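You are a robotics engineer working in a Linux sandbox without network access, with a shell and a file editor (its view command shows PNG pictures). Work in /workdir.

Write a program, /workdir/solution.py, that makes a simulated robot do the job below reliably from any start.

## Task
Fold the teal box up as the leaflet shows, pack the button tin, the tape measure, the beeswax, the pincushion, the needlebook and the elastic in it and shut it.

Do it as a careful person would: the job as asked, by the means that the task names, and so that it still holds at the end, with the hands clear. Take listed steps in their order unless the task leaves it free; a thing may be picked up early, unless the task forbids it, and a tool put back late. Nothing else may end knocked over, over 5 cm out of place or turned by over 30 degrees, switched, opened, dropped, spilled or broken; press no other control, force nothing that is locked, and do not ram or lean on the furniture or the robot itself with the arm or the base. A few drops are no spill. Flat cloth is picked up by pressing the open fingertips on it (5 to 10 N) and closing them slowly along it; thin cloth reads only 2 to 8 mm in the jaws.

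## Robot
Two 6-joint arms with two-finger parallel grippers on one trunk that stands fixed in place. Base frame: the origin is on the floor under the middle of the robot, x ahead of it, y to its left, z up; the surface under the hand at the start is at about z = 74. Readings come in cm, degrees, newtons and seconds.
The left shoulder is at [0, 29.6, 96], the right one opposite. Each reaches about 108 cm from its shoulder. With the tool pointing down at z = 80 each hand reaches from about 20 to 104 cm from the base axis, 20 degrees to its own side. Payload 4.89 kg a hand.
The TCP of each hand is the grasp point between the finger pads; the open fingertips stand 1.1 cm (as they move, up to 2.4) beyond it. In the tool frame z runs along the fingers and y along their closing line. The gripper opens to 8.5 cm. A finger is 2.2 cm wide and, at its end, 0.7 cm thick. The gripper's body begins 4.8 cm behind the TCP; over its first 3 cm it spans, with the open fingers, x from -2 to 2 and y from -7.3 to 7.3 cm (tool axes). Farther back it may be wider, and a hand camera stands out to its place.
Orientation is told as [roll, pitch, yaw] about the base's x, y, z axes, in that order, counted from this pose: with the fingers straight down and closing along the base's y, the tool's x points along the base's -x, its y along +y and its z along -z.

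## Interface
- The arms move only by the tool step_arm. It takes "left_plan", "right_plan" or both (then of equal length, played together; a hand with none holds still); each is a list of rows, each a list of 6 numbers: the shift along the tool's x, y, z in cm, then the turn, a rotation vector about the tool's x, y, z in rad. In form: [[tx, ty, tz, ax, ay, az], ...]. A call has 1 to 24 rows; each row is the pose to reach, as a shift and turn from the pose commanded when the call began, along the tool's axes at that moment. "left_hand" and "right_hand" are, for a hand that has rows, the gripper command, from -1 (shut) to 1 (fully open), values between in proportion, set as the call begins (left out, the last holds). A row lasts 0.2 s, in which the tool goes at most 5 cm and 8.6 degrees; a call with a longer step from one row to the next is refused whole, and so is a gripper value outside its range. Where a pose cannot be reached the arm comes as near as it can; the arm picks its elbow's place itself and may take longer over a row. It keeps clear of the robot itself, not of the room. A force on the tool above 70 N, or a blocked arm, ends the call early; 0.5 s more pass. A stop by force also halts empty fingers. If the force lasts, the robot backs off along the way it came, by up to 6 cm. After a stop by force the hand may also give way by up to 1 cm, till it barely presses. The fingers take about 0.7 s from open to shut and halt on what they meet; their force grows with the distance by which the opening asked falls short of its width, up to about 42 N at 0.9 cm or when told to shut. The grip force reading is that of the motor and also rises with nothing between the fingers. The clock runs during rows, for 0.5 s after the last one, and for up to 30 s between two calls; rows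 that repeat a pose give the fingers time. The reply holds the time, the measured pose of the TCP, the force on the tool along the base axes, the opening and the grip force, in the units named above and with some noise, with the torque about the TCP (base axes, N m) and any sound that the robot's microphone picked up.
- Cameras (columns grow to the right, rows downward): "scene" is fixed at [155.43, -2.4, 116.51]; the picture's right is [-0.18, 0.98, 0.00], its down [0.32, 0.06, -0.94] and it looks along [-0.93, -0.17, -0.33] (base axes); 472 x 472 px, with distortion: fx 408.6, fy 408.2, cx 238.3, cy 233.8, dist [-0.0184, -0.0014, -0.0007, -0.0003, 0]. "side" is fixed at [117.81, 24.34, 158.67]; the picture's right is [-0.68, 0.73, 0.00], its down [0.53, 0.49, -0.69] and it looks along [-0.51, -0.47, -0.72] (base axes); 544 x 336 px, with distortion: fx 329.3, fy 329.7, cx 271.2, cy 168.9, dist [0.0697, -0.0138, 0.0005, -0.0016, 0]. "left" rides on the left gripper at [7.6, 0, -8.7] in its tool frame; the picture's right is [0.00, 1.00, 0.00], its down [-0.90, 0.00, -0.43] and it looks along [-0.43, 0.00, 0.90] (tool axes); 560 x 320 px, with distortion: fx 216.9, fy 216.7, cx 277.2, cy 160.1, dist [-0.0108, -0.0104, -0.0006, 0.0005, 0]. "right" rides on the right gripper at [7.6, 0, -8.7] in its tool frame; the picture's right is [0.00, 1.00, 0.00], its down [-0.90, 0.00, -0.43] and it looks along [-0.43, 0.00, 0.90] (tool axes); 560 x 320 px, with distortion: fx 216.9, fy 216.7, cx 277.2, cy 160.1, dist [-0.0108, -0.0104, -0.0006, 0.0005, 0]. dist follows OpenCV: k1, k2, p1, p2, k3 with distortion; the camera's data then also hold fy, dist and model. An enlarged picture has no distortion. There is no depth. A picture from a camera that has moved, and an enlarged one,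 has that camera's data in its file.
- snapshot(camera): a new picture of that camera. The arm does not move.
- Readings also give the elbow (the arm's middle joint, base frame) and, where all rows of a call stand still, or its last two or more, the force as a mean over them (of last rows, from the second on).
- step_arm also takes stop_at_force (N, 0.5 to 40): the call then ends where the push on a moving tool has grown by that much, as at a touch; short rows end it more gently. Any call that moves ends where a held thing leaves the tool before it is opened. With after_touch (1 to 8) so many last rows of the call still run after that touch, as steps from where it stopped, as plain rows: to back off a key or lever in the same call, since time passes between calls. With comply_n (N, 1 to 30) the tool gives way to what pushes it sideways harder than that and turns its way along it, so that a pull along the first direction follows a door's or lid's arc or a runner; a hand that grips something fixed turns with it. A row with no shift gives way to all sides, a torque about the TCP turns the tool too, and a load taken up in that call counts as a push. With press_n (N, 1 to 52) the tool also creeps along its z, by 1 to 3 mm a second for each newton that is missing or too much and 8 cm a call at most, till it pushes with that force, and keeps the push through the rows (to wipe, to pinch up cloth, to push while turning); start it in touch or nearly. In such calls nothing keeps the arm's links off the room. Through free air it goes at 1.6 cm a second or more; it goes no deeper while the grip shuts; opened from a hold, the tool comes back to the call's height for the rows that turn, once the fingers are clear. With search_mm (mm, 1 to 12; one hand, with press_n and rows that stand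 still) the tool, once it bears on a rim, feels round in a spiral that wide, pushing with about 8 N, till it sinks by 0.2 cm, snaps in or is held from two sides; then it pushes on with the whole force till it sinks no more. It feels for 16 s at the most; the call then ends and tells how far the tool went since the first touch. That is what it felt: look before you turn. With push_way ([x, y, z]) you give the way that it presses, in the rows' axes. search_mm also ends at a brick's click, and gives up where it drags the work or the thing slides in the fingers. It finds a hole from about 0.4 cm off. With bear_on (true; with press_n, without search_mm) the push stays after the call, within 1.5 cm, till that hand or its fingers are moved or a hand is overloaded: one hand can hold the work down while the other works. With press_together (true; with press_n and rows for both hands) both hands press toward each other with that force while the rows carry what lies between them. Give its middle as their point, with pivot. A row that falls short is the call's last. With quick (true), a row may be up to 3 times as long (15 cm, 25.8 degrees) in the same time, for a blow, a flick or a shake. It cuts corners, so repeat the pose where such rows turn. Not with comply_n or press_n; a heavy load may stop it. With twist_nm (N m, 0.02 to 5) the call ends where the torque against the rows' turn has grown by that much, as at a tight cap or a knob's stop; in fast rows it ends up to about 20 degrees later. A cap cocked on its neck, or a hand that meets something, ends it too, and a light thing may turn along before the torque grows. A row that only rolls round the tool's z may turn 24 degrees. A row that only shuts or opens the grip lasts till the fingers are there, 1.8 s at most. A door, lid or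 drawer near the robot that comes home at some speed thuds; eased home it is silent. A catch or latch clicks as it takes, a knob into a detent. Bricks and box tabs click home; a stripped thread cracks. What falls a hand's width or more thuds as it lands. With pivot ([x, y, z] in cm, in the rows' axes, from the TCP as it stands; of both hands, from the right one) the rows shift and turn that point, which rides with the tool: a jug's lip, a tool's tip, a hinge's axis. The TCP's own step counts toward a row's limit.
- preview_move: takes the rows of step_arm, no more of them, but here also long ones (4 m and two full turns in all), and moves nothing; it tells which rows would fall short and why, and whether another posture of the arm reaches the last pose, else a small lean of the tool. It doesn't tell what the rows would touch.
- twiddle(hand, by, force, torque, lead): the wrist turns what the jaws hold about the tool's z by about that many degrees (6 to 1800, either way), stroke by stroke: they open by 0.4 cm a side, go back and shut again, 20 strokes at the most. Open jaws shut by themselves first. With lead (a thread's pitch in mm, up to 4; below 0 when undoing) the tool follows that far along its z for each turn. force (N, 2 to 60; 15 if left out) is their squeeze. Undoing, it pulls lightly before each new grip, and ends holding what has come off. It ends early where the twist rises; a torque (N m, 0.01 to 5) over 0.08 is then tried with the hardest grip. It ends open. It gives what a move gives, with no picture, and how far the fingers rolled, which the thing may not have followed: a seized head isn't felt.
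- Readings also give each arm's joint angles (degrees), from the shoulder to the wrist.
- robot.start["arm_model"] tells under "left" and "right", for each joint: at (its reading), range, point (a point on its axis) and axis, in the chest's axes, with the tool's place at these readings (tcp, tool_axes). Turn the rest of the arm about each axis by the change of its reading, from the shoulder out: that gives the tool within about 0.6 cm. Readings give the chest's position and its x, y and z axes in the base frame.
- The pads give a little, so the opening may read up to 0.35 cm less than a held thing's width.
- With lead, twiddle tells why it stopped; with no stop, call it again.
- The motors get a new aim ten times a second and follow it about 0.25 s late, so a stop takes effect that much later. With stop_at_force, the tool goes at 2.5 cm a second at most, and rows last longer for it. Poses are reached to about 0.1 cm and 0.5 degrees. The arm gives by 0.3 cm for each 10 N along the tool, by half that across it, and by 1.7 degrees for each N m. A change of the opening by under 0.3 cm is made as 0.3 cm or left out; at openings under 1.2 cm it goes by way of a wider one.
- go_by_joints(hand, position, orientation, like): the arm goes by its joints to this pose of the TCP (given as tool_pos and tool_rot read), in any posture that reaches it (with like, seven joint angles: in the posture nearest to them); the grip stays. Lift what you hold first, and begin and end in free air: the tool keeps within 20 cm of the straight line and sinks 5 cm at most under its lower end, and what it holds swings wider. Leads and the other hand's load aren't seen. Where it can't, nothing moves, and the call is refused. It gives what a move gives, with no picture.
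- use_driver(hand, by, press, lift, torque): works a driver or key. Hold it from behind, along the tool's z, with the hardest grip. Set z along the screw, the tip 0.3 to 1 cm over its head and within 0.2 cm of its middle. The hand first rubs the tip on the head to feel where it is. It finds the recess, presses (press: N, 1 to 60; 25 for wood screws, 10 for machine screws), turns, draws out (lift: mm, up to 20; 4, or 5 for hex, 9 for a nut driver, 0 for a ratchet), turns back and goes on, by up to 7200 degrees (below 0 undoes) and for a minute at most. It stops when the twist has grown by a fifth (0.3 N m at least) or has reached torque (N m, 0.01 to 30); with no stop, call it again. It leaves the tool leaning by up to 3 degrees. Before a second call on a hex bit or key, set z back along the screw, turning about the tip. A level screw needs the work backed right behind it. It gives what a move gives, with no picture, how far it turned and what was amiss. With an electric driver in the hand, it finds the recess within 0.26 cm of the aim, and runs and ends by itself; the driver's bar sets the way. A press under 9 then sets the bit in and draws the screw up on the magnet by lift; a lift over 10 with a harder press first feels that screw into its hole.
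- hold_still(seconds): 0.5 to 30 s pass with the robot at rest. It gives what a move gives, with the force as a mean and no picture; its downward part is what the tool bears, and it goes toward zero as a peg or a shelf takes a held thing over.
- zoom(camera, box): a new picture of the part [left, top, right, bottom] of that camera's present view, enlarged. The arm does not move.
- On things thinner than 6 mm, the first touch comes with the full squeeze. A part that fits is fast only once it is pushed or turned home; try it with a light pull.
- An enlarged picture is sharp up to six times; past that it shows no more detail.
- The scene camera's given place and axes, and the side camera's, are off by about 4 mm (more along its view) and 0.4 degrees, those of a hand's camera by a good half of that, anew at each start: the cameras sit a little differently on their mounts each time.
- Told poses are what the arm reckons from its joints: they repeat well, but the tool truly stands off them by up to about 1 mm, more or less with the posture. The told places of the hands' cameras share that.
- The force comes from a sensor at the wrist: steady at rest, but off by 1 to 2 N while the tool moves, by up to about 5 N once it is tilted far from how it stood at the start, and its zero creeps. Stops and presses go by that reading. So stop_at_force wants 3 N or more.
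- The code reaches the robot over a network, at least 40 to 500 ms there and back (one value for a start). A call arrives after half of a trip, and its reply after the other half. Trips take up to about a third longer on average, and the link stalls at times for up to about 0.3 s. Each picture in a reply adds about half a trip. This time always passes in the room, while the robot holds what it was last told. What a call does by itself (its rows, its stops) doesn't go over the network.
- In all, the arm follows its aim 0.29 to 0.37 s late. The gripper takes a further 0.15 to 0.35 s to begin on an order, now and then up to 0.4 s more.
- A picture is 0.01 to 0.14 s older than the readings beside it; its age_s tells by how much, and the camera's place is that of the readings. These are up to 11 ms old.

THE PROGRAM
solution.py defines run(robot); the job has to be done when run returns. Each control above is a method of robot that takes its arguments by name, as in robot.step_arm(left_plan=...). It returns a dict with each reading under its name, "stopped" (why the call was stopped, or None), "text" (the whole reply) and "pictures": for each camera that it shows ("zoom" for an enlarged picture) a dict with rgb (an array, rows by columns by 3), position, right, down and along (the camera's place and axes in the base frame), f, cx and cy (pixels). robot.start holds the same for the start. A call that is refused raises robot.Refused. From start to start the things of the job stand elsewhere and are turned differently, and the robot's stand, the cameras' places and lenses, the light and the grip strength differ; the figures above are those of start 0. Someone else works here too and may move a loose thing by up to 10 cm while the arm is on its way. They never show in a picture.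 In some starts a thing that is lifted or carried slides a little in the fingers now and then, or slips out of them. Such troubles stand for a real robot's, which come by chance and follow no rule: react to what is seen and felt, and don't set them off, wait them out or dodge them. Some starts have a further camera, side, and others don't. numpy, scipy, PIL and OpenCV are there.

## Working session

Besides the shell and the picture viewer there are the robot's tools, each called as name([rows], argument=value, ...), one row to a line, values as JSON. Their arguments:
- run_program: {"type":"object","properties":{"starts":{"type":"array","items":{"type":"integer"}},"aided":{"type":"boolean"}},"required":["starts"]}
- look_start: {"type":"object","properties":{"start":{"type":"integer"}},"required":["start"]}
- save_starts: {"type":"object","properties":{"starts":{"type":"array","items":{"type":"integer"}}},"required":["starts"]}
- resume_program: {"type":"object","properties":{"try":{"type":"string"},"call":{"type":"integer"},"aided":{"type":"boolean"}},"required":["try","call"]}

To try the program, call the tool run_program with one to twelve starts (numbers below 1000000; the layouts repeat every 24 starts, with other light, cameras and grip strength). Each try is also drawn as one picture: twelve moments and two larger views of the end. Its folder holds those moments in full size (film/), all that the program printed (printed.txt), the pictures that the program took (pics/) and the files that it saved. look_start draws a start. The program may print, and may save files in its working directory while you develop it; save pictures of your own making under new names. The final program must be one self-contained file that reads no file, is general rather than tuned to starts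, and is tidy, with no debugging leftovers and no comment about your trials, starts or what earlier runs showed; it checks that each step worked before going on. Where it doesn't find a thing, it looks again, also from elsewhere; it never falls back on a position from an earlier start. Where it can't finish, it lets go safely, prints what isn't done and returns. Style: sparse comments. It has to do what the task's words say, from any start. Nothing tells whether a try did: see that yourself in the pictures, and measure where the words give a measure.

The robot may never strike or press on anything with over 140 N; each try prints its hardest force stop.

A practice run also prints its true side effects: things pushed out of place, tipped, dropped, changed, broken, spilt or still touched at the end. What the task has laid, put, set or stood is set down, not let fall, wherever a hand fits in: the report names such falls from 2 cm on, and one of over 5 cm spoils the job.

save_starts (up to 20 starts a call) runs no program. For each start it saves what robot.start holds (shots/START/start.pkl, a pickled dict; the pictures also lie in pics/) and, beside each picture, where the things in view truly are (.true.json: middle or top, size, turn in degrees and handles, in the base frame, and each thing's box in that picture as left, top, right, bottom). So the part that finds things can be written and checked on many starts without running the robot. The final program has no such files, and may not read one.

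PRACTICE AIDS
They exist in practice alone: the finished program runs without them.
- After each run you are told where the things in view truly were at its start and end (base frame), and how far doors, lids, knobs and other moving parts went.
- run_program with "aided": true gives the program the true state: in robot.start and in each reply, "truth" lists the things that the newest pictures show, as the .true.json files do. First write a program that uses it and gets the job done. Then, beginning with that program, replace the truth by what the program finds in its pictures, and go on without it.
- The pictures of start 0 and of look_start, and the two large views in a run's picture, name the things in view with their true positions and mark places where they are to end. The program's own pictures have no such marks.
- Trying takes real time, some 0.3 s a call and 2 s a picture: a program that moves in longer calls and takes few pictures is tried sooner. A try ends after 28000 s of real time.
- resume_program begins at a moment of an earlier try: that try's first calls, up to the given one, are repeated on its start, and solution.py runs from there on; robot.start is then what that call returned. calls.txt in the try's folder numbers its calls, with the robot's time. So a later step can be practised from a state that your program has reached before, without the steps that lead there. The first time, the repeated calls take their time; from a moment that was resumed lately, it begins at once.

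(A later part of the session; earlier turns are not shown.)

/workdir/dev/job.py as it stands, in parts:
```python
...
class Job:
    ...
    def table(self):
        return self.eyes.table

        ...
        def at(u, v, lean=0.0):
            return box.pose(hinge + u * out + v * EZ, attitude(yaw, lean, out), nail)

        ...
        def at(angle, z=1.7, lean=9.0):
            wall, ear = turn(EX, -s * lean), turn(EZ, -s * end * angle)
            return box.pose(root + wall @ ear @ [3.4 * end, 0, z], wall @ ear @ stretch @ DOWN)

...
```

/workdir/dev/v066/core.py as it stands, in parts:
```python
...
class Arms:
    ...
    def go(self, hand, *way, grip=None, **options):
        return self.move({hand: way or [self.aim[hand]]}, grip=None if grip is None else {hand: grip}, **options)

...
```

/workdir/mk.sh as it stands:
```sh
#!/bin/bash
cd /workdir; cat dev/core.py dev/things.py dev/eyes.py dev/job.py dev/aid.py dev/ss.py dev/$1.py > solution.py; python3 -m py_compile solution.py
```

```bash
cd /workdir; cat dev/eyes.py
```

```text
# The box's shape

Panel = namedtuple('Panel', 'parent hinge out outline')


def mirrored(half):
    return half + [(x, -y) for x, y in reversed(half)]


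def cut_blank():
    """The panels as they lie flat, each after the one that it hangs on. The floor and the back wall tilt from the mat."""
    panels = {
        'floor': Panel('mat', (-8.65, 0), EX, mirrored([(8.65, 9.65), (-8.65, 9.65)])),
        'front wall': Panel('floor', (8.65, 0), EX, mirrored([(14.0, 9.58), (8.65, 9.58)])),
        'wall top': Panel('front wall', (14.0, 0), EX, mirrored([(14.65, 9.4), (14.0, 9.4)])),
        'inner wall': Panel('wall top', (14.65, 0), EX, mirrored([(19.8, 9.1), (14.65, 9.35)])),
        'back wall': Panel('mat', (-8.65, 0), -EX, mirrored([(-8.65, 9.58), (-13.95, 9.58)])),
        'lid': Panel('back wall', (-13.95, 0), -EX, mirrored([(-13.95, 9.4), (-30.25, 9.4)])),
        'flap': Panel('lid', (-30.25, 0), -EX, mirrored([(-30.25, 8.75), (-34.65, 7.55)])),
    }
    wall = np.array([(8.33, 9.65), (8.33, 15), (-8.33, 15), (-8.33, 9.65)])
    ear = np.array([(8.33, 9.9), (14.3, 9.9), (14.3, 13.8), (12.3, 14.8), (8.33, 14.8)])
    wing = np.array([(-14.6, 9.4), (-14.85, 10.2), (-15.55, 11.3), (-16.6, 12.25), (-18.0, 13.1), (-19.6, 13.7),
                     (-27.8, 13.7), (-29.5, 9.4)])
    for hand, s in OUTWARD.items():
        side = f'{hand} side'
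        panels[side] = Panel('floor', (0, 9.65 * s), s * EY, wall * [1, s])
        panels[f'{hand} front ear'] = Panel(side, (8.33, 0), EX, ear * [1, s])
        panels[f'{hand} back ear'] = Panel(side, (-8.33, 0), -EX, ear * [-1, s])
        panels[f'{hand} wing'] = Panel('lid', (0, 9.3 * s), s * EY, wing * [1, s])
    return panels


class Blank:
    """The card as flat panels whose rims are cut into short strips."""

    def __init__(self):
        self.panels = cut_blank()
        self.folds = list(self.panels)
        self.outlines = [cv2.convexHull(np.float32(p.outline))[:, 0] for p in self.panels.values()]
        self.bounds, strips = [], []
        for i, outline in enumerate(self.outlines):
            along = np.roll(outline, -1, 0) - outline
            outward = along[:, ::-1] * [1, -1] / np.linalg.norm(along, axis=1)[:, None]
            self.bounds.append((outward, (outward * outline).sum(1)))
            for corner, step, normal in zip(outline, along, outward):
                ends = corner + np.linspace(0, 1, int(np.linalg.norm(step) / 1.2) + 2)[:, None] * step
                strips += [(i, *a, *b, *normal) for a, b in zip(ends, ends[1:])]
        strips = np.array(strips)
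        self.owner, self.normals = strips[:, 0].astype(int), np.c_[strips[:, 5:], 0 * strips[:, 0]]
        self.strips = np.array([np.c_[strips[:, k:k + 2], np.full(len(strips), z)]
                                for k, z in ((1, 0), (3, 0), (3, CARD), (1, CARD))]).transpose(1, 0, 2)
        beyond = (self.strips.mean(1) + 0.1 * self.normals)[:, :2]
        self.cut = ~np.any([(beyond @ n.T < d).all(1) for n, d in self.bounds], axis=0)

    def place(self, state):
        """Each panel's turn and shift, for a state that begins with x, y, z, yaw and the folds' angles."""
        placed = {'mat': (turn(EZ, state[3]), state[:3])}
        turns = Rotation.from_rotvec([np.radians(a) * np.array([self.panels[n].out[1], -self.panels[n].out[0], 0])
                                      for n, a in zip(self.folds, state[4:])]).as_matrix()
        for name, Q in zip(self.folds, turns):
            (R, t), hinge = placed[self.panels[name].parent], np.r_[self.panels[name].hinge, CARD / 2]
            placed[name] = R @ Q, t + R @ (hinge - Q @ hinge)
        return [np.array(part) for part in zip(*map(placed.get, self.folds))]

    def rims(self, R, t):
        return self.strips @ R[self.owner].transpose(0, 2, 1) + t[self.owner, None]

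    def visible(self, R, t, points, owners, eye):
        seen = np.ones(len(points), bool)
        for i, (normals, limits) in enumerate(self.bounds):
            p, e = (points - t[i]) @ R[i] - CARD / 2 * EZ, (eye - t[i]) @ R[i] - CARD / 2 * EZ
            across = np.flatnonzero((p[:, 2] * e[2] < 0) & (owners != i))
            hits = p[across] + (e - p[across]) * (p[across, 2] / (p[across, 2] - e[2]))[:, None]
            seen[across[(hits[:, :2] @ normals.T < limits).all(1)]] = False
        return seen

    def draw(self, state, picture, scale=1):
        """Where the picture would be teal: the panels' faces, less their cut edges."""
        R, t = self.place(state)
        rims = self.rims(R, t)
        pixels = np.int32(np.round(((picture.project(rims) + 0.5) * scale - 0.5) * 16))
        image = np.zeros(np.multiply(picture.teal.shape, scale), np.uint8)
        for i in range(len(R)):
            cv2.fillConvexPoly(image, cv2.convexHull(pixels[self.owner == i].reshape(-1, 2)), 1, shift=4)
        middles, normals = rims.mean(1), (R[self.owner] @ self.normals[:, :, None])[:, :, 0]
        shown = np.flatnonzero(self.cut & (((picture.position - middles) * normals).sum(1) > 0))
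        for i in shown[self.visible(R, t, middles[shown], self.owner[shown], picture.position)]:
            cv2.fillConvexPoly(image, pixels[i], 0, shift=4)
        return image


# Pictures

TABLE_HEIGHT = 74.0
MAT_TINT = np.array([0.40, -0.20])
TEAL_TINT = np.array([0.63, -0.02])
TINTS = {
    'button tin': (-0.70, -0.02), 'tape measure': (-0.42, 0.10), 'beeswax': (-0.19, -0.66),
    'pincushion': (0.37, -0.39), 'needlebook': (0.20, 0.41), 'elastic': (-0.51, -0.69),
    'white': (-0.02, -0.02), 'wood': (-0.19, -0.31), 'mat': MAT_TINT, 'teal': TEAL_TINT,
}
NEIGHBOURS = np.array([(x, y, 3 * a) for x in (-1, 0, 1) for y in (-1, 0, 1) for a in (-1, 0, 1) if x or y or a])


def ramp(value, low, high):
    return np.clip((value - low) / (high - low), 0, 1)


def disc(radius):
    return cv2.getStructuringElement(cv2.MORPH_ELLIPSE, (2 * int(round(radius)) + 1,) * 2)


def sample(image, pixels):
    pixels = np.float32(pixels)
    return cv2.remap(image, pixels[..., 0], pixels[..., 1], cv2.INTER_LINEAR)


def colour_cast(tints):
    """The shift of tint that explains most of a picture as mat and card."""
    tints, found = tints[tints[:, 0] > 0.1], []
    for cast in np.outer([-0.1, 0, 0.1], [1, 1]):
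        for _ in range(5):
            off = np.stack([tints - MAT_TINT, tints - TEAL_TINT]) - cast
            close = np.linalg.norm(off, axis=2) < 0.12
            cast = cast + (np.median(off[close], axis=0) if close.sum() > 100 else 0)
        found.append((np.sqrt(close.sum(1)).sum(), *cast))
    return np.array(max(found)[1:])


class Picture:
    """A picture freed of distortion and colour cast, with maps of the teal card, the green mat and the robot."""

    def __init__(self, shot, camera, cast=None):
        self.camera = camera
        self.lens = np.array([[shot['f'], 0, shot['cx']], [0, shot.get('fy', shot['f']), shot['cy']], [0, 0, 1]])
        self.told = np.array(shot['position'], float), np.array([shot[k] for k in ('right', 'down', 'along')], float)
        self.position, self.axes = self.told
        dist = np.zeros(5) if shot.get('dist') is None else np.array(shot['dist'], float)
        grid = cv2.initUndistortRectifyMap(self.lens, dist, None, self.lens, shot['rgb'].shape[1::-1], cv2.CV_32FC1)
        rgb = cv2.remap(cv2.GaussianBlur(np.float32(shot['rgb']), (0, 0), 0.6), *grid, cv2.INTER_LINEAR,
                        borderMode=cv2.BORDER_REPLICATE) + 5
        tint = np.diff(np.log(rgb), axis=2)
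        self.cast = cast = colour_cast(tint[::4, ::4].reshape(-1, 2)) if cast is None else cast
        self.tint = np.float32(tint - cast)
        green, blue = self.tint.transpose(2, 0, 1)
        self.teal = ramp(green + blue, 0.28, 0.52) * ramp(green, 0.2, 0.4) * ramp(blue, 0.35, 0.2)
        self.mat = ramp(green, 0.12, 0.28) * ramp(blue, 0.02, -0.08) * (1 - self.teal)
        coloured = self.teal + self.mat > 0.5
        self.light = rgb[..., 1] / np.percentile(rgb[coloured, 1] if coloured.any() else rgb, 70)
        self.contrast = np.float32(rgb[..., 2] - 1.5 * np.exp(cast.sum()) * rgb[..., 0])
        robot = ~coloured & ((self.light < 0.55) & (green > -0.25) | (green > -0.13) & (blue > -0.11))
        robot = cv2.dilate(cv2.morphologyEx(np.uint8(robot), cv2.MORPH_OPEN, np.ones((6, 6))), np.ones((7, 7)))
        self.clear = np.float32(1 - robot)
        self.gain = (2 * self.teal - 1) * self.clear

    def mount(self, error):
        """Corrects the camera's place (cm) and turn (degrees), in its own axes."""
        self.position = self.told[0] + error[:3] @ self.told[1]
        self.axes = turn(error[3:], 1) @ self.told[1]

    def project(self, points):
        p = (points - self.position) @ self.axes.T @ self.lens.T
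        return np.clip(p[..., :2] / np.maximum(p[..., 2:], 0.5), -3000, 3000)


class Plan:
    """A level rectangle on which pictures are laid, to be searched for flat shapes."""

    def __init__(self, frame, xs, ys, grid):
        x, y = np.meshgrid(np.arange(*xs, grid), np.arange(*ys, grid), indexing='ij')
        self.points, self.yaw, self.grid = frame.world(np.stack([x, y, 0 * x], -1)), frame.yaw, grid

    def blend(self, pictures, maps):
        """The maps seen from above, each place mostly from the sharpest picture; nought where none shows it."""
        total, weight = 0, 1e-6
        for picture, image in zip(pictures, maps):
            pixels = picture.project(self.points)
            sharp = (picture.lens[0, 0] / np.linalg.norm(self.points - picture.position, axis=2)) ** 2
            total += sharp * sample(image * picture.clear, pixels)
            weight += sharp * sample(picture.clear, pixels)
        return np.float32(total / weight)

    def match(self, view, shapes, yaws, rim, hollow=False):
        """The frame in which the shapes are best filled and a rim round them is best empty, and how well."""
        rim = disc(rim / self.grid)
        n = int(np.linalg.norm(np.vstack(shapes), axis=1).max() / self.grid) + len(rim)
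        view, best = np.pad(view, n), (-np.inf,)
        for yaw in yaws:
            inside = np.zeros((2 * n + 1,) * 2, np.uint8)
            for shape in shapes:
                corners = (np.asarray(shape) @ turn(EZ, yaw)[:2, :2].T / self.grid + n)[:, ::-1]
                cv2.fillConvexPoly(inside, np.int32(np.round(corners * 16)), 1, shift=4)
            template = 2.0 * inside - cv2.dilate(inside, rim) - hollow * cv2.erode(inside, rim)
            _, score, _, (j, i) = cv2.minMaxLoc(cv2.matchTemplate(view, np.float32(template), cv2.TM_CCORR))
            best = max(best, (score / (template > 0).sum(), yaw, i, j))
        score, yaw, i, j = best
        return Frame(self.points[i, j], self.yaw + yaw), score


class Eyes:
    """Keeps track of the box and the things. The state holds the box's pose, its folds and the hand cameras' errors."""

    def __init__(self, robot):
        self.robot, self.blank = robot, Blank()
        self.state = np.zeros(4 + len(self.blank.folds) + 12)
        self.before = self.state.copy()
        self.loose = self.blank.folds[1:]
        self.table = None
        self.casts, self.things, self.sureness = {}, {}, {}; self.scores = {}

    @property
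    def box(self):
        return Frame(self.state[:3], self.state[3])

    @box.setter
    def box(self, frame):
        self.state[:4] = *frame.origin, frame.yaw

    @property
    def angles(self):
        return dict(zip(self.blank.folds, self.state[4:]))

    @property
    def top(self):
        return self.blank.rims(*self.blank.place(self.state))[..., 2].max()

    def expect(self, fold, angle):
        self.state[4 + self.blank.folds.index(fold)] = angle

    def lock_tray(self):
        """From here on, the walls that hold each other are taken as square, and the tray may tilt as a whole."""
        self.loose = [f for f in self.blank.folds if f.endswith(('floor', 'back wall', 'lid', 'flap', 'wing'))]
        for fold in set(self.blank.folds) - set(self.loose):
            self.expect(fold, 90)

    def lock_floor(self):
        self.loose = [f for f in self.loose if f != 'floor']
        self.expect('floor', 0)

    def mounted(self, picture, state):
        if picture.camera in HANDS:
            picture.mount(state[-12:].reshape(2, 6)[HANDS.index(picture.camera)])
        return picture

    def shot(self, camera):
        shot = self.robot.snapshot(camera=camera)['pictures'][camera]
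        return self.mounted(Picture(shot, camera, self.casts.get(camera)), self.state)

    # The mat and the flat blank

    def find_mat(self, pictures, plan, yaws, rim):
        corners = np.array([[1, 1], [-1, 1], [-1, -1], [1, -1]]) * MAT / 2
        view = plan.blend(pictures, [2 * p.mat + p.teal - 1 for p in pictures])
        middle, score = plan.match(view, [corners], yaws, rim, hollow=True); self.note = score
        self.table = Frame(middle.world([*corners[1], 0]), middle.yaw)
        return score > 0.5

    def find_blank(self, pictures):
        plan = Plan(self.table, (0, MAT[0]), (-MAT[1] - 10, 20), 0.7)
        view = plan.blend(pictures, [2 * p.teal - 1 for p in pictures])
        self.box, score = plan.match(view, self.blank.outlines, range(-180, 180, 3), 2.0); self.note = self.note, score
        return score > 0.7

    def get_bearings(self, pictures):
        """Finds the mat and the blank roughly, anywhere ahead; says whether it did."""
        plan = Plan(Frame([0, 0, TABLE_HEIGHT], 0), (-10, 130), (-80, 80), 1.0)
        return self.find_mat(pictures, plan, range(-90, 90, 2), 3.0) and self.find_blank(pictures)

    def calibrate(self, pictures, height=None):
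        """Fits the blank and the hand cameras to several views; says whether they all agree."""
        self.casts.update({p.camera: p.cast for p in pictures})
        if height is not None:
            self.state[2] = height
        prior = np.r_[self.state[:-12], np.zeros(12)]
        self.state = self.refine(self.state, pictures, prior, self.spread(3.0, height is None, 0.25), (12, 8, 4, 2, 2))
        self.before = self.state.copy()
        middle = Frame(np.r_[self.table.world([MAT[0] / 2, -MAT[1] / 2, 0])[:2], self.state[2]], self.table.yaw)
        plan = Plan(middle, (-MAT[0] / 2 - 8, MAT[0] / 2 + 8), (-MAT[1] / 2 - 8, MAT[1] / 2 + 8), 0.2)
        pictures = [self.mounted(p, self.state) for p in pictures]
        return self.find_mat(pictures, plan, np.arange(-4, 4.1, 0.25), 1.0) and all(map(self.agrees, pictures))

    # Fitting the card's shape to a picture

    def score(self, state, picture):
        return float(np.vdot(self.blank.draw(state, picture), picture.gain))

    def agrees(self, picture):
        """Whether teal ends where the fitted card ends."""
        drawn = self.blank.draw(self.state, picture)
        inner, outer = cv2.erode(drawn, disc(3)), cv2.dilate(drawn, disc(3))
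        filled, empty = inner - cv2.erode(inner, disc(4)), cv2.dilate(outer, disc(4)) - outer
        wrong = np.vdot(filled * picture.clear, picture.teal < 0.5) + np.vdot(empty * picture.clear, picture.teal > 0.5)
        shown = np.vdot(filled + empty, picture.clear); self.wrong = getattr(self, 'wrong', []) + [round(wrong / (shown + 1), 3)]
        return shown > 1500 and wrong < 0.12 * shown

    def edges(self, state, picture, reach):
        """Pairs points on the rims with the nearest borders of teal; gives the points, the borders and their normals."""
        blank = self.blank
        R, t = blank.place(state)
        ends = blank.rims(R, t).reshape(-1, 2, 2, 3).reshape(-1, 2, 3)
        a, b = picture.project(ends).transpose(1, 0, 2)
        pixels, length = (a + b) / 2, np.linalg.norm(b - a, axis=1)
        normals = (b - a)[:, ::-1] * [1, -1] / (length[:, None] + 1e-9)
        drawn = np.float32(blank.draw(state, picture, 3))
        inside, outside = sample(drawn, (pixels + np.array([-0.7, 0.7])[:, None, None] * normals) * 3 + 1)
        normals *= np.sign(inside - outside)[:, None]
        steps = np.arange(-reach - 3, reach + 3.1, 0.5)
        lines = pixels[:, None] + steps[:, None] * normals[:, None]
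        teal, fall = sample(picture.teal, lines), np.maximum(0, -np.gradient(sample(picture.contrast, lines), axis=1))
        crossing = (teal[:, :-1] > 0.5) & (teal[:, 1:] <= 0.5) & (np.abs(steps[:-1]) <= reach)
        nearest = np.argmax(crossing / (1 + np.abs(steps[:-1] + 0.5)), axis=1)
        fall = fall ** 2 * (np.abs(steps - steps[nearest, None] - 0.75) < 2.3) + 1e-9
        borders = pixels + (fall @ steps / fall.sum(1))[:, None] * normals
        clear = sample(picture.clear, np.stack([borders - 2 * normals, borders + 2 * normals])).min(0) > 0.99
        good = (np.abs(inside - outside) > 0.6) & crossing.any(1) & clear & (length > 2)
        good &= blank.visible(R, t, ends.mean(1), blank.owner.repeat(2), picture.position)
        return np.flatnonzero(good), borders[good], normals[good]

    def refine(self, state, pictures, prior, spread, reaches=(8, 4, 2, 2)):
        """Fits the state to the borders of teal. `spread` tells how far each entry may be expected off its prior."""
        free = np.flatnonzero(spread)

        def misses(state, pairs):
            middles = self.blank.rims(*self.blank.place(state)).reshape(-1, 2, 3).mean(1)
            return np.hstack([((self.mounted(p, state).project(middles[i]) - borders) * normals).sum(1)
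                              for p, (i, borders, normals) in zip(pictures, pairs)])

        for reach in reaches:
            pairs = [self.edges(state, self.mounted(p, state), reach) for p in pictures]
            miss = misses(state, pairs)
            slopes = np.array([misses(state + 0.01 * step, pairs) - miss for step in np.eye(len(state))[free]]).T / 0.01
            change, stiffness = np.zeros(len(free)), spread[free] ** -2.0
            for _ in range(6):
                weighted = slopes.T / (1 + ((miss + slopes @ change) / (0.3 * reach)) ** 2)
                pull = stiffness * (prior - state)[free] - weighted @ miss
                change = np.linalg.solve(weighted @ slopes + np.diag(stiffness), pull)
            state = state.copy()
            state[free] += change
        return state

    def spread(self, place, height=0.0, cameras=0.0):
        return np.r_[place, place, height, 3 * place, np.zeros(len(self.blank.folds)), [cameras] * 12]

    def shift_to_fit(self, state, picture, steps):
        """Moves and turns the box as long as that makes it cover more teal."""
        best = self.score(state, picture)
        for step in steps:
            for _ in range(12):
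                trials = np.tile(state, (len(NEIGHBOURS), 1))
                trials[:, [0, 1, 3]] += step * NEIGHBOURS
                scores = [self.score(trial, picture) for trial in trials]
                if max(scores) <= best:
                    break
                state, best = trials[np.argmax(scores)], max(scores)
        return state

    def bend_to_fit(self, state, picture, folds):
        """Tries each fold through its range. One that was not worked on needs more proof to change."""
        for k in folds:
            likely = np.array([self.state[k], self.before[k]])
            worked = np.ptp(likely) > 0
            angles = np.r_[state[k], likely, np.arange(-45 if 'ear' in self.blank.folds[k - 4] else 0, 130, 3)]
            trials = np.tile(state, (len(angles), 1))
            trials[:, k] = angles
            off = np.abs(angles[:, None] - likely)
            price = (off + [0, 20]).min(1) if worked else 2.5 * off[:, 0] + 150 * (off[:, 0] > 0) * (likely[0] < 5)
            state = trials[np.argmax([self.score(trial, picture) for trial in trials] - price)]
        return state

    def track(self, picture):
        folds = 4 + np.array([self.blank.folds.index(f) for f in self.loose])
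        state = self.bend_to_fit(self.state, picture, folds[(self.state != self.before)[folds]])
        state = self.shift_to_fit(state, picture, (2, 0.8, 0.3))
        for _ in range(2):
            state = self.bend_to_fit(state, picture, folds)
            spread = self.spread(place=0.5)
            spread[folds[np.abs(state[folds]) >= 5]] = 3.0
            state = self.refine(state, [picture], state, spread, (3, 2))
        return state

    def follow(self, picture):
        """Updates the box's pose and folds; says whether the picture bears them out."""
        expected, self.state = self.state, self.track(picture)
        if not self.agrees(picture):
            self.state = expected
            return False
        self.before = self.state.copy()
        return True

    # The things

    def masks(self, picture, plan):
        """For each thing, the places of a plan that have its colour, in any degree of glare."""
        palette = np.float32([np.multiply(tint, s) for tint in TINTS.values() for s in (1.1, 0.85, 0.6)])
        nearest = ((palette ** 2).sum(1) - 2 * picture.tint @ palette.T).argmin(2) // 3
        pixels = picture.project(plan.points)
        masks = {name: sample(np.float32(nearest == i), pixels) for i, name in enumerate(TINTS)}
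        band = cv2.dilate(cv2.morphologyEx(masks['elastic'], cv2.MORPH_OPEN, disc(3)), disc(2.2 / plan.grid))
        masks['elastic'] += masks['white'] * band * sample(ramp(picture.light, 0.9, 1.2), pixels)
        return {name: cv2.morphologyEx(cv2.morphologyEx(masks[name], cv2.MORPH_OPEN, disc(1)), cv2.MORPH_CLOSE, disc(4))
                for name in THINGS}

    def list_things(self, picture):
        """Notes the things that a picture shows on or beside the mat, and forgets those that have gone."""
        plan = Plan(Frame(self.table.world([0, 0, 1.5]), self.table.yaw), (20, MAT[0] + 6), (-MAT[1], 2), 0.12)
        for name, view in self.masks(picture, plan).items():
            thing, known = THINGS[name], self.things.get(name)
            shape = outline_of(name, Seen(np.zeros(3), 0))[:, :2]
            frame, score = plan.match(view, [shape], range(0, 180, 3) if thing.length else [-plan.yaw], 0.8); self.scores[name] = score
            seen = Seen(frame.origin - thing.height / 2 * EZ, frame.yaw)
            if score > 0.45:
                if known is None or score > self.sureness[name] - 0.08 or np.linalg.norm(seen.point - known.point) > 2:
                    self.things[name], self.sureness[name] = seen, score
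            elif known and (np.abs(picture.project(known.point) - [280, 105]) < [230, 70]).all():
                del self.things[name]

    def find(self, picture, name):
        self.things.pop(name, None)
        self.list_things(picture)
        return self.things.get(name)
```

```bash
cd /workdir; diff dev/v066/job.py dev/job.py; for d in runs/065_* runs/057_* runs/067_*; do echo "$d $(grep -v click $d/log.txt | grep -E ' P=' | head -3 | cut -c1-60 | tr '\n' '|')"; done
```

```text
248,249c248,249
<     def catch_edge(self, hand, at, length, out, push, clear):
<         """Stands a finger on the mat and presses it against a panel's edge; gives its height, the edge's place and the give.
---
>     def catch_edge(self, hand, at, length, out, push=15.0):
>         """Slides a finger along the mat against a panel's edge; gives its height, the edge's place and the arm's give.
253c253,254
<         arms, box = self.arms, self.box
---
>         arms, box, lean = self.arms, self.box, -4
>         self.travel(hand, at(length + 0.8, 0.8, lean), grip=0)
256,259c257,258
<             # Tilted, so that only one of the two fingertips meets the mat.
<             p, R = at(length + clear, v)
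<             Q = R @ turn(EX, 4)
<             arms.go(hand, (p + TIP * (R - Q)[:, 2], Q), step=0.3)
---
>             # The lean keeps all but the fingertip's leading edge off the mat.
>             arms.go(hand, at(length + 0.8, v, lean), step=0.3)
262c261
<                 v += 0.03 * f + 0.02
---
>                 v += 0.03 * (f - 2.5)
264c263
<         if v > 0.35:
---
>         if v > 0.3:
266,268c265,267
<         u = length - 0.4
<         for first in (True, False, False, False):
<             arms.go(hand, *[(arms.aim[hand][0] + 0.3 * EZ, Q), at(length + clear - 0.2, v)] * first, at(u, v), step=0.3)
---
>         u = length - 0.5
>         for _ in range(4):
>             arms.go(hand, at(u, v, lean), step=0.3)
271c270
<                 give = (arms.pose(hand)[0] - at(u, v)[0]) @ box.axes @ out; dbg(self, hand, 'edge v %.2f shift %.2f' % (v, u + give - length), 2)
---
>                 give = (arms.pose(hand)[0] - at(u, v, lean)[0]) @ box.axes @ out; dbg(self, hand, 'edge v %.2f shift %.2f' % (v, u + give - length), 2)
276c275
<     def lift_edge(self, hand, at, length, out, push=12.0, clear=0.8):
---
>     def lift_edge(self, hand, at, length, out):
278,279c277
<         self.travel(hand, at(length + clear, 0.8), grip=0)
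<         caught = self.catch_edge(hand, at, length, out, push, clear)
---
>         caught = self.catch_edge(hand, at, length, out)
438,442c436,442
<         arms.go(hand, at(9.0, 4.55, 4.8, 42), grip=4.8, rest=2)
<         arms.go(hand, at(8.8, 4.5, 4.8, 15), at(8.8, 4.4, 4.8), swing=5)
<         arms.go(hand, at(8.8, 3.3, 4.8), step=0.4); dbg(self, hand, 'down', 2)
<         for width, z in ((3.7, 2.6), (2.8, 2.2)):
<             arms.go(hand, at(8.9, z, width), grip=width, rest=3)
---
>         arms.go(hand, at(9.0, 4.55, 4.2, 42), grip=4.2, rest=2)
>         arms.go(hand, at(8.8, 4.5, 4.2, 15), at(8.8, 4.4, 4.2), swing=5)
>         arms.go(hand, at(8.8, 3.3, 4.2), step=0.4); dbg(self, hand, 'down', 2)
>         for width, z in ((3.5, 2.7), (2.8, 2.2)):
>             arms.go(hand, at(8.9, z, width), grip=width, rest=3); dbg(self, hand, 'narrow', 2)
>             if arms.width(hand) > width + 0.6:
>                 raise Trouble('the inner wall got from under the finger')
runs/065_start1 49 t108  0.02 [36.  -8.5] 1.4 P=90 ERR [0.02 0.34] 0.6|
runs/065_start14 39 t77  0.02 [39.8 -9.2] -0.9 P=87 |143 t341  0.00 [39.2 -8.6] 0.4 FW=51 WT=76 IW=0(23) P=91(87)|
runs/065_start17 57 t124  0.02 [ 36.5 -12.3] -2.9 P=88 |
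runs/065_start3 49 t97  0.03 [38.8 -8.4] 1.5 P=89(86) ERR [-0.21  0.4 ] 0.9|174 t416  0.00 [39.5 -8.6] 1.9 FW=90 WT=90(75) IW=90(104) P=|
runs/065_start6 48 t99  0.03 [38.8 -8.5] 1.2 P=89 ERR [-0.17  0.37] 0.6|179 t429  0.00 [39.2 -8.8] 0.8 WT=90(84) IW=90(95) P=95(89) |192 t457  0.00 [38.9 -8.7] 0.8 TIP=26 BW=0(25) P=90 PF=90 ER|
runs/065_start8 48 t98  0.03 [36.1 -8.5] 0.2 P=88 |200 t499  0.00 [36.4 -8.6] 1.0 P=95(89) PF=81(90) ERR [-0.26|213 t526  0.00 [36.2 -8.5] 1.2 TIP=25 BW=0(24) P=90 PF=90 ER|
runs/057_start11 25 t41  0.01 [38.9 -9.7] 2.1 P=25(0) |34 t58  0.02 [38.8 -8.4] 0.4 P=28(0) |48 t93  0.03 [38.8 -8.3] 1.3 P=89(86) ERR [-0.09  0.41] 1.2|
runs/057_start113 58 t120  0.00 [ 36.4 -12.1] -2.4 P=21(14) |68 t151  0.02 [ 36.4 -12.3] -2.5 P=93 |104 t245  0.01 [ 36.4 -12.5] -3.2 P=87 PF=93(89) N=90(87) |
runs/057_start12 49 t94  0.04 [39.  -8.9] -0.9 P=85 |149 t337  0.00 [39.1 -9. ] -0.4 FW=89 IW=90(94) P=92 |
runs/057_start15 48 t111  0.03 [39.  -8.4] 0.1 P=90 ERR [-0.11  0.38] 0.8|85 t219  0.02 [38.9 -8.7] -0.9 P=86 N=92 |147 t397  0.00 [39.2 -8.7] -0.3 FW=90 WT=88(83) IW=90(96) P=|
runs/057_start16 48 t103  0.01 [38.8 -8.7] -0.4 P=90(86) |68 t158  0.00 [38.8 -8.6] -0.5 P=87 PF=86 PB=89 |152 t379  0.00 [38.8 -8.7] -0.7 P=91 |
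runs/057_start18 48 t110  0.02 [38.9 -8.3] 0.5 P=90 ERR [-0.06  0.26] 0.5|127 t339  0.00 [38.6 -8.5] -0.7 FW=29(25) WT=87 P=85 |147 t390  0.00 [38.8 -8.4] -0.3 FW=89 WT=81 IW=90(96) P=90 P|
runs/057_start19 49 t101  0.03 [39.  -8.5] 0.4 P=86 |168 t413  0.00 [38.8 -8.2] 0.8 P=90 NF=90 NW=100 ERR [-0.09 |
runs/057_start20 49 t101  0.02 [39.  -8.6] 0.2 P=88 ERR [-0.15  0.2 ] 1.0|
runs/057_start6 49 t98  0.04 [38.8 -8.2] 1.3 P=89(86) ERR [-0.2   0.47] 0.8|69 t152  0.00 [39.  -8.5] 0.4 P=85 PF=94 PB=90 |159 t378  0.00 [39.2 -8.6] 1.0 FW=89 IW=90(96) P=90 |
runs/057_start65 58 t118  0.01 [ 36.4 -11.9] -1.3 P=87 |162 t377  0.00 [ 36.4 -11.7] -1.6 FW=88 WT=78(83) IW=90(96) |
runs/067_start2409 48 t104  0.01 [39.3 -8.7] -0.3 P=89 |
runs/067_start2412 49 t97  0.00 [38.7 -8.9] -0.9 P=24(15) |59 t126  0.01 [38.7 -9. ] -1.0 P=93 |122 t290  0.00 [38.6 -8.8] -0.7 P=88 PF=90 PB=90 |
runs/067_start6 49 t97  0.03 [38.9 -8.4] 1.4 P=89 ERR [-0.13  0.36] 0.8|
runs/067_start8 48 t97  0.02 [36.2 -8.4] 0.4 P=89 |
```

```bash
cd /workdir; cat dev/ed.py; cat dev/x10.py; python3 - <<'P'
import sys; sys.path.insert(0,'dev')
s=open('dev/job.py').read()
old="""                v += 0.03 * (f - 2.5)
                break
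        if v > 0.3:
"""
new="""                v += 0.03 * (f - 2.5)
                break
        else:
            # The edge overhangs the table.
            v = -0.1
            arms.go(hand, at(length + 0.8, v, lean))
        if v > 0.3:
"""
assert s.count(old)==1
open('dev/job.py','w').write(s.replace(old,new))
P
```

```text
def sub(f,a,b):
    f='/workdir/dev/'+f+'.py'; s=open(f).read(); assert s.count(a)==1,(f,a,s.count(a)); open(f,'w').write(s.replace(a,b))
def between(f,a,b,new):
    f='/workdir/dev/'+f+'.py'; s=open(f).read(); i=s.index(a); j=s.index(b,i+1) if b else len(s); open(f,'w').write(s[:i]+new+s[j:])
def tr(job,*ks):
    a=true_state(job.arms.robot.last.get('truth') or [])[1]; return ' '.join('%s=%.0f'%(SH[k],v) for k,v in a.items() if SH[k] in ks)
_ce=Job.catch_edge
def ce(job,hand,at,length,out):
    a=job.arms; go=a.go; b=job.box; L=[]
    def logged(h,*w,**k):
        r=go(h,*w,**k); L.append((b.local(a.aim[h][0]+TIP*a.aim[h][1][:,2]),b.local(a.tip(h)),a.force(h)@b.axes)); return r
    a.go=logged
    try: r=_ce(job,hand,at,length,out)
    finally: del a.go
    z=[l for l in L if l[0][2]>0.6][-1][2]
    print('  ',a.robot.n,hand[0],length,' | '.join('z%.2f/%.2f u%.2f F%.0f/%.0f'%(p[2],t[2],t@out,(f-z)@out,(f-z)[2]) for p,t,f in L if p[2]<0.6),'' if r else 'NONE')
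    return r
Job.catch_edge=ce
_le=Job.lift_edge
def le(job,hand,*a):
    _le(job,hand,*a); print('      lifted',tr(job,*(('PW','NW','FL') if 'floor' in job.eyes.loose else ('P','N'))))
Job.lift_edge=le
_dbg=dbg
def dbg(job,hand,tag,level=0):
    if tag in('down','narrow','low','shut','pushed'): _dbg(job,hand,tag+' '+tr(job,'FW','WT','IW'))
def run(robot):
    job=Job(Spy(robot)); st=job.steps(); job.recover=lambda:1/0
    guard(lambda:job.work(st[:10]))
```

```bash
cd /workdir; sed 's/st\[:10\]/st[:3]/' dev/x10.py > dev/x11.py; ./mk.sh x11; tail -4 solution.py
```

```text
    if tag in('down','narrow','low','shut','pushed'): _dbg(job,hand,tag+' '+tr(job,'FW','WT','IW'))
def run(robot):
    job=Job(Spy(robot)); st=job.steps(); job.recover=lambda:1/0
    guard(lambda:job.work(st[:3]))
```

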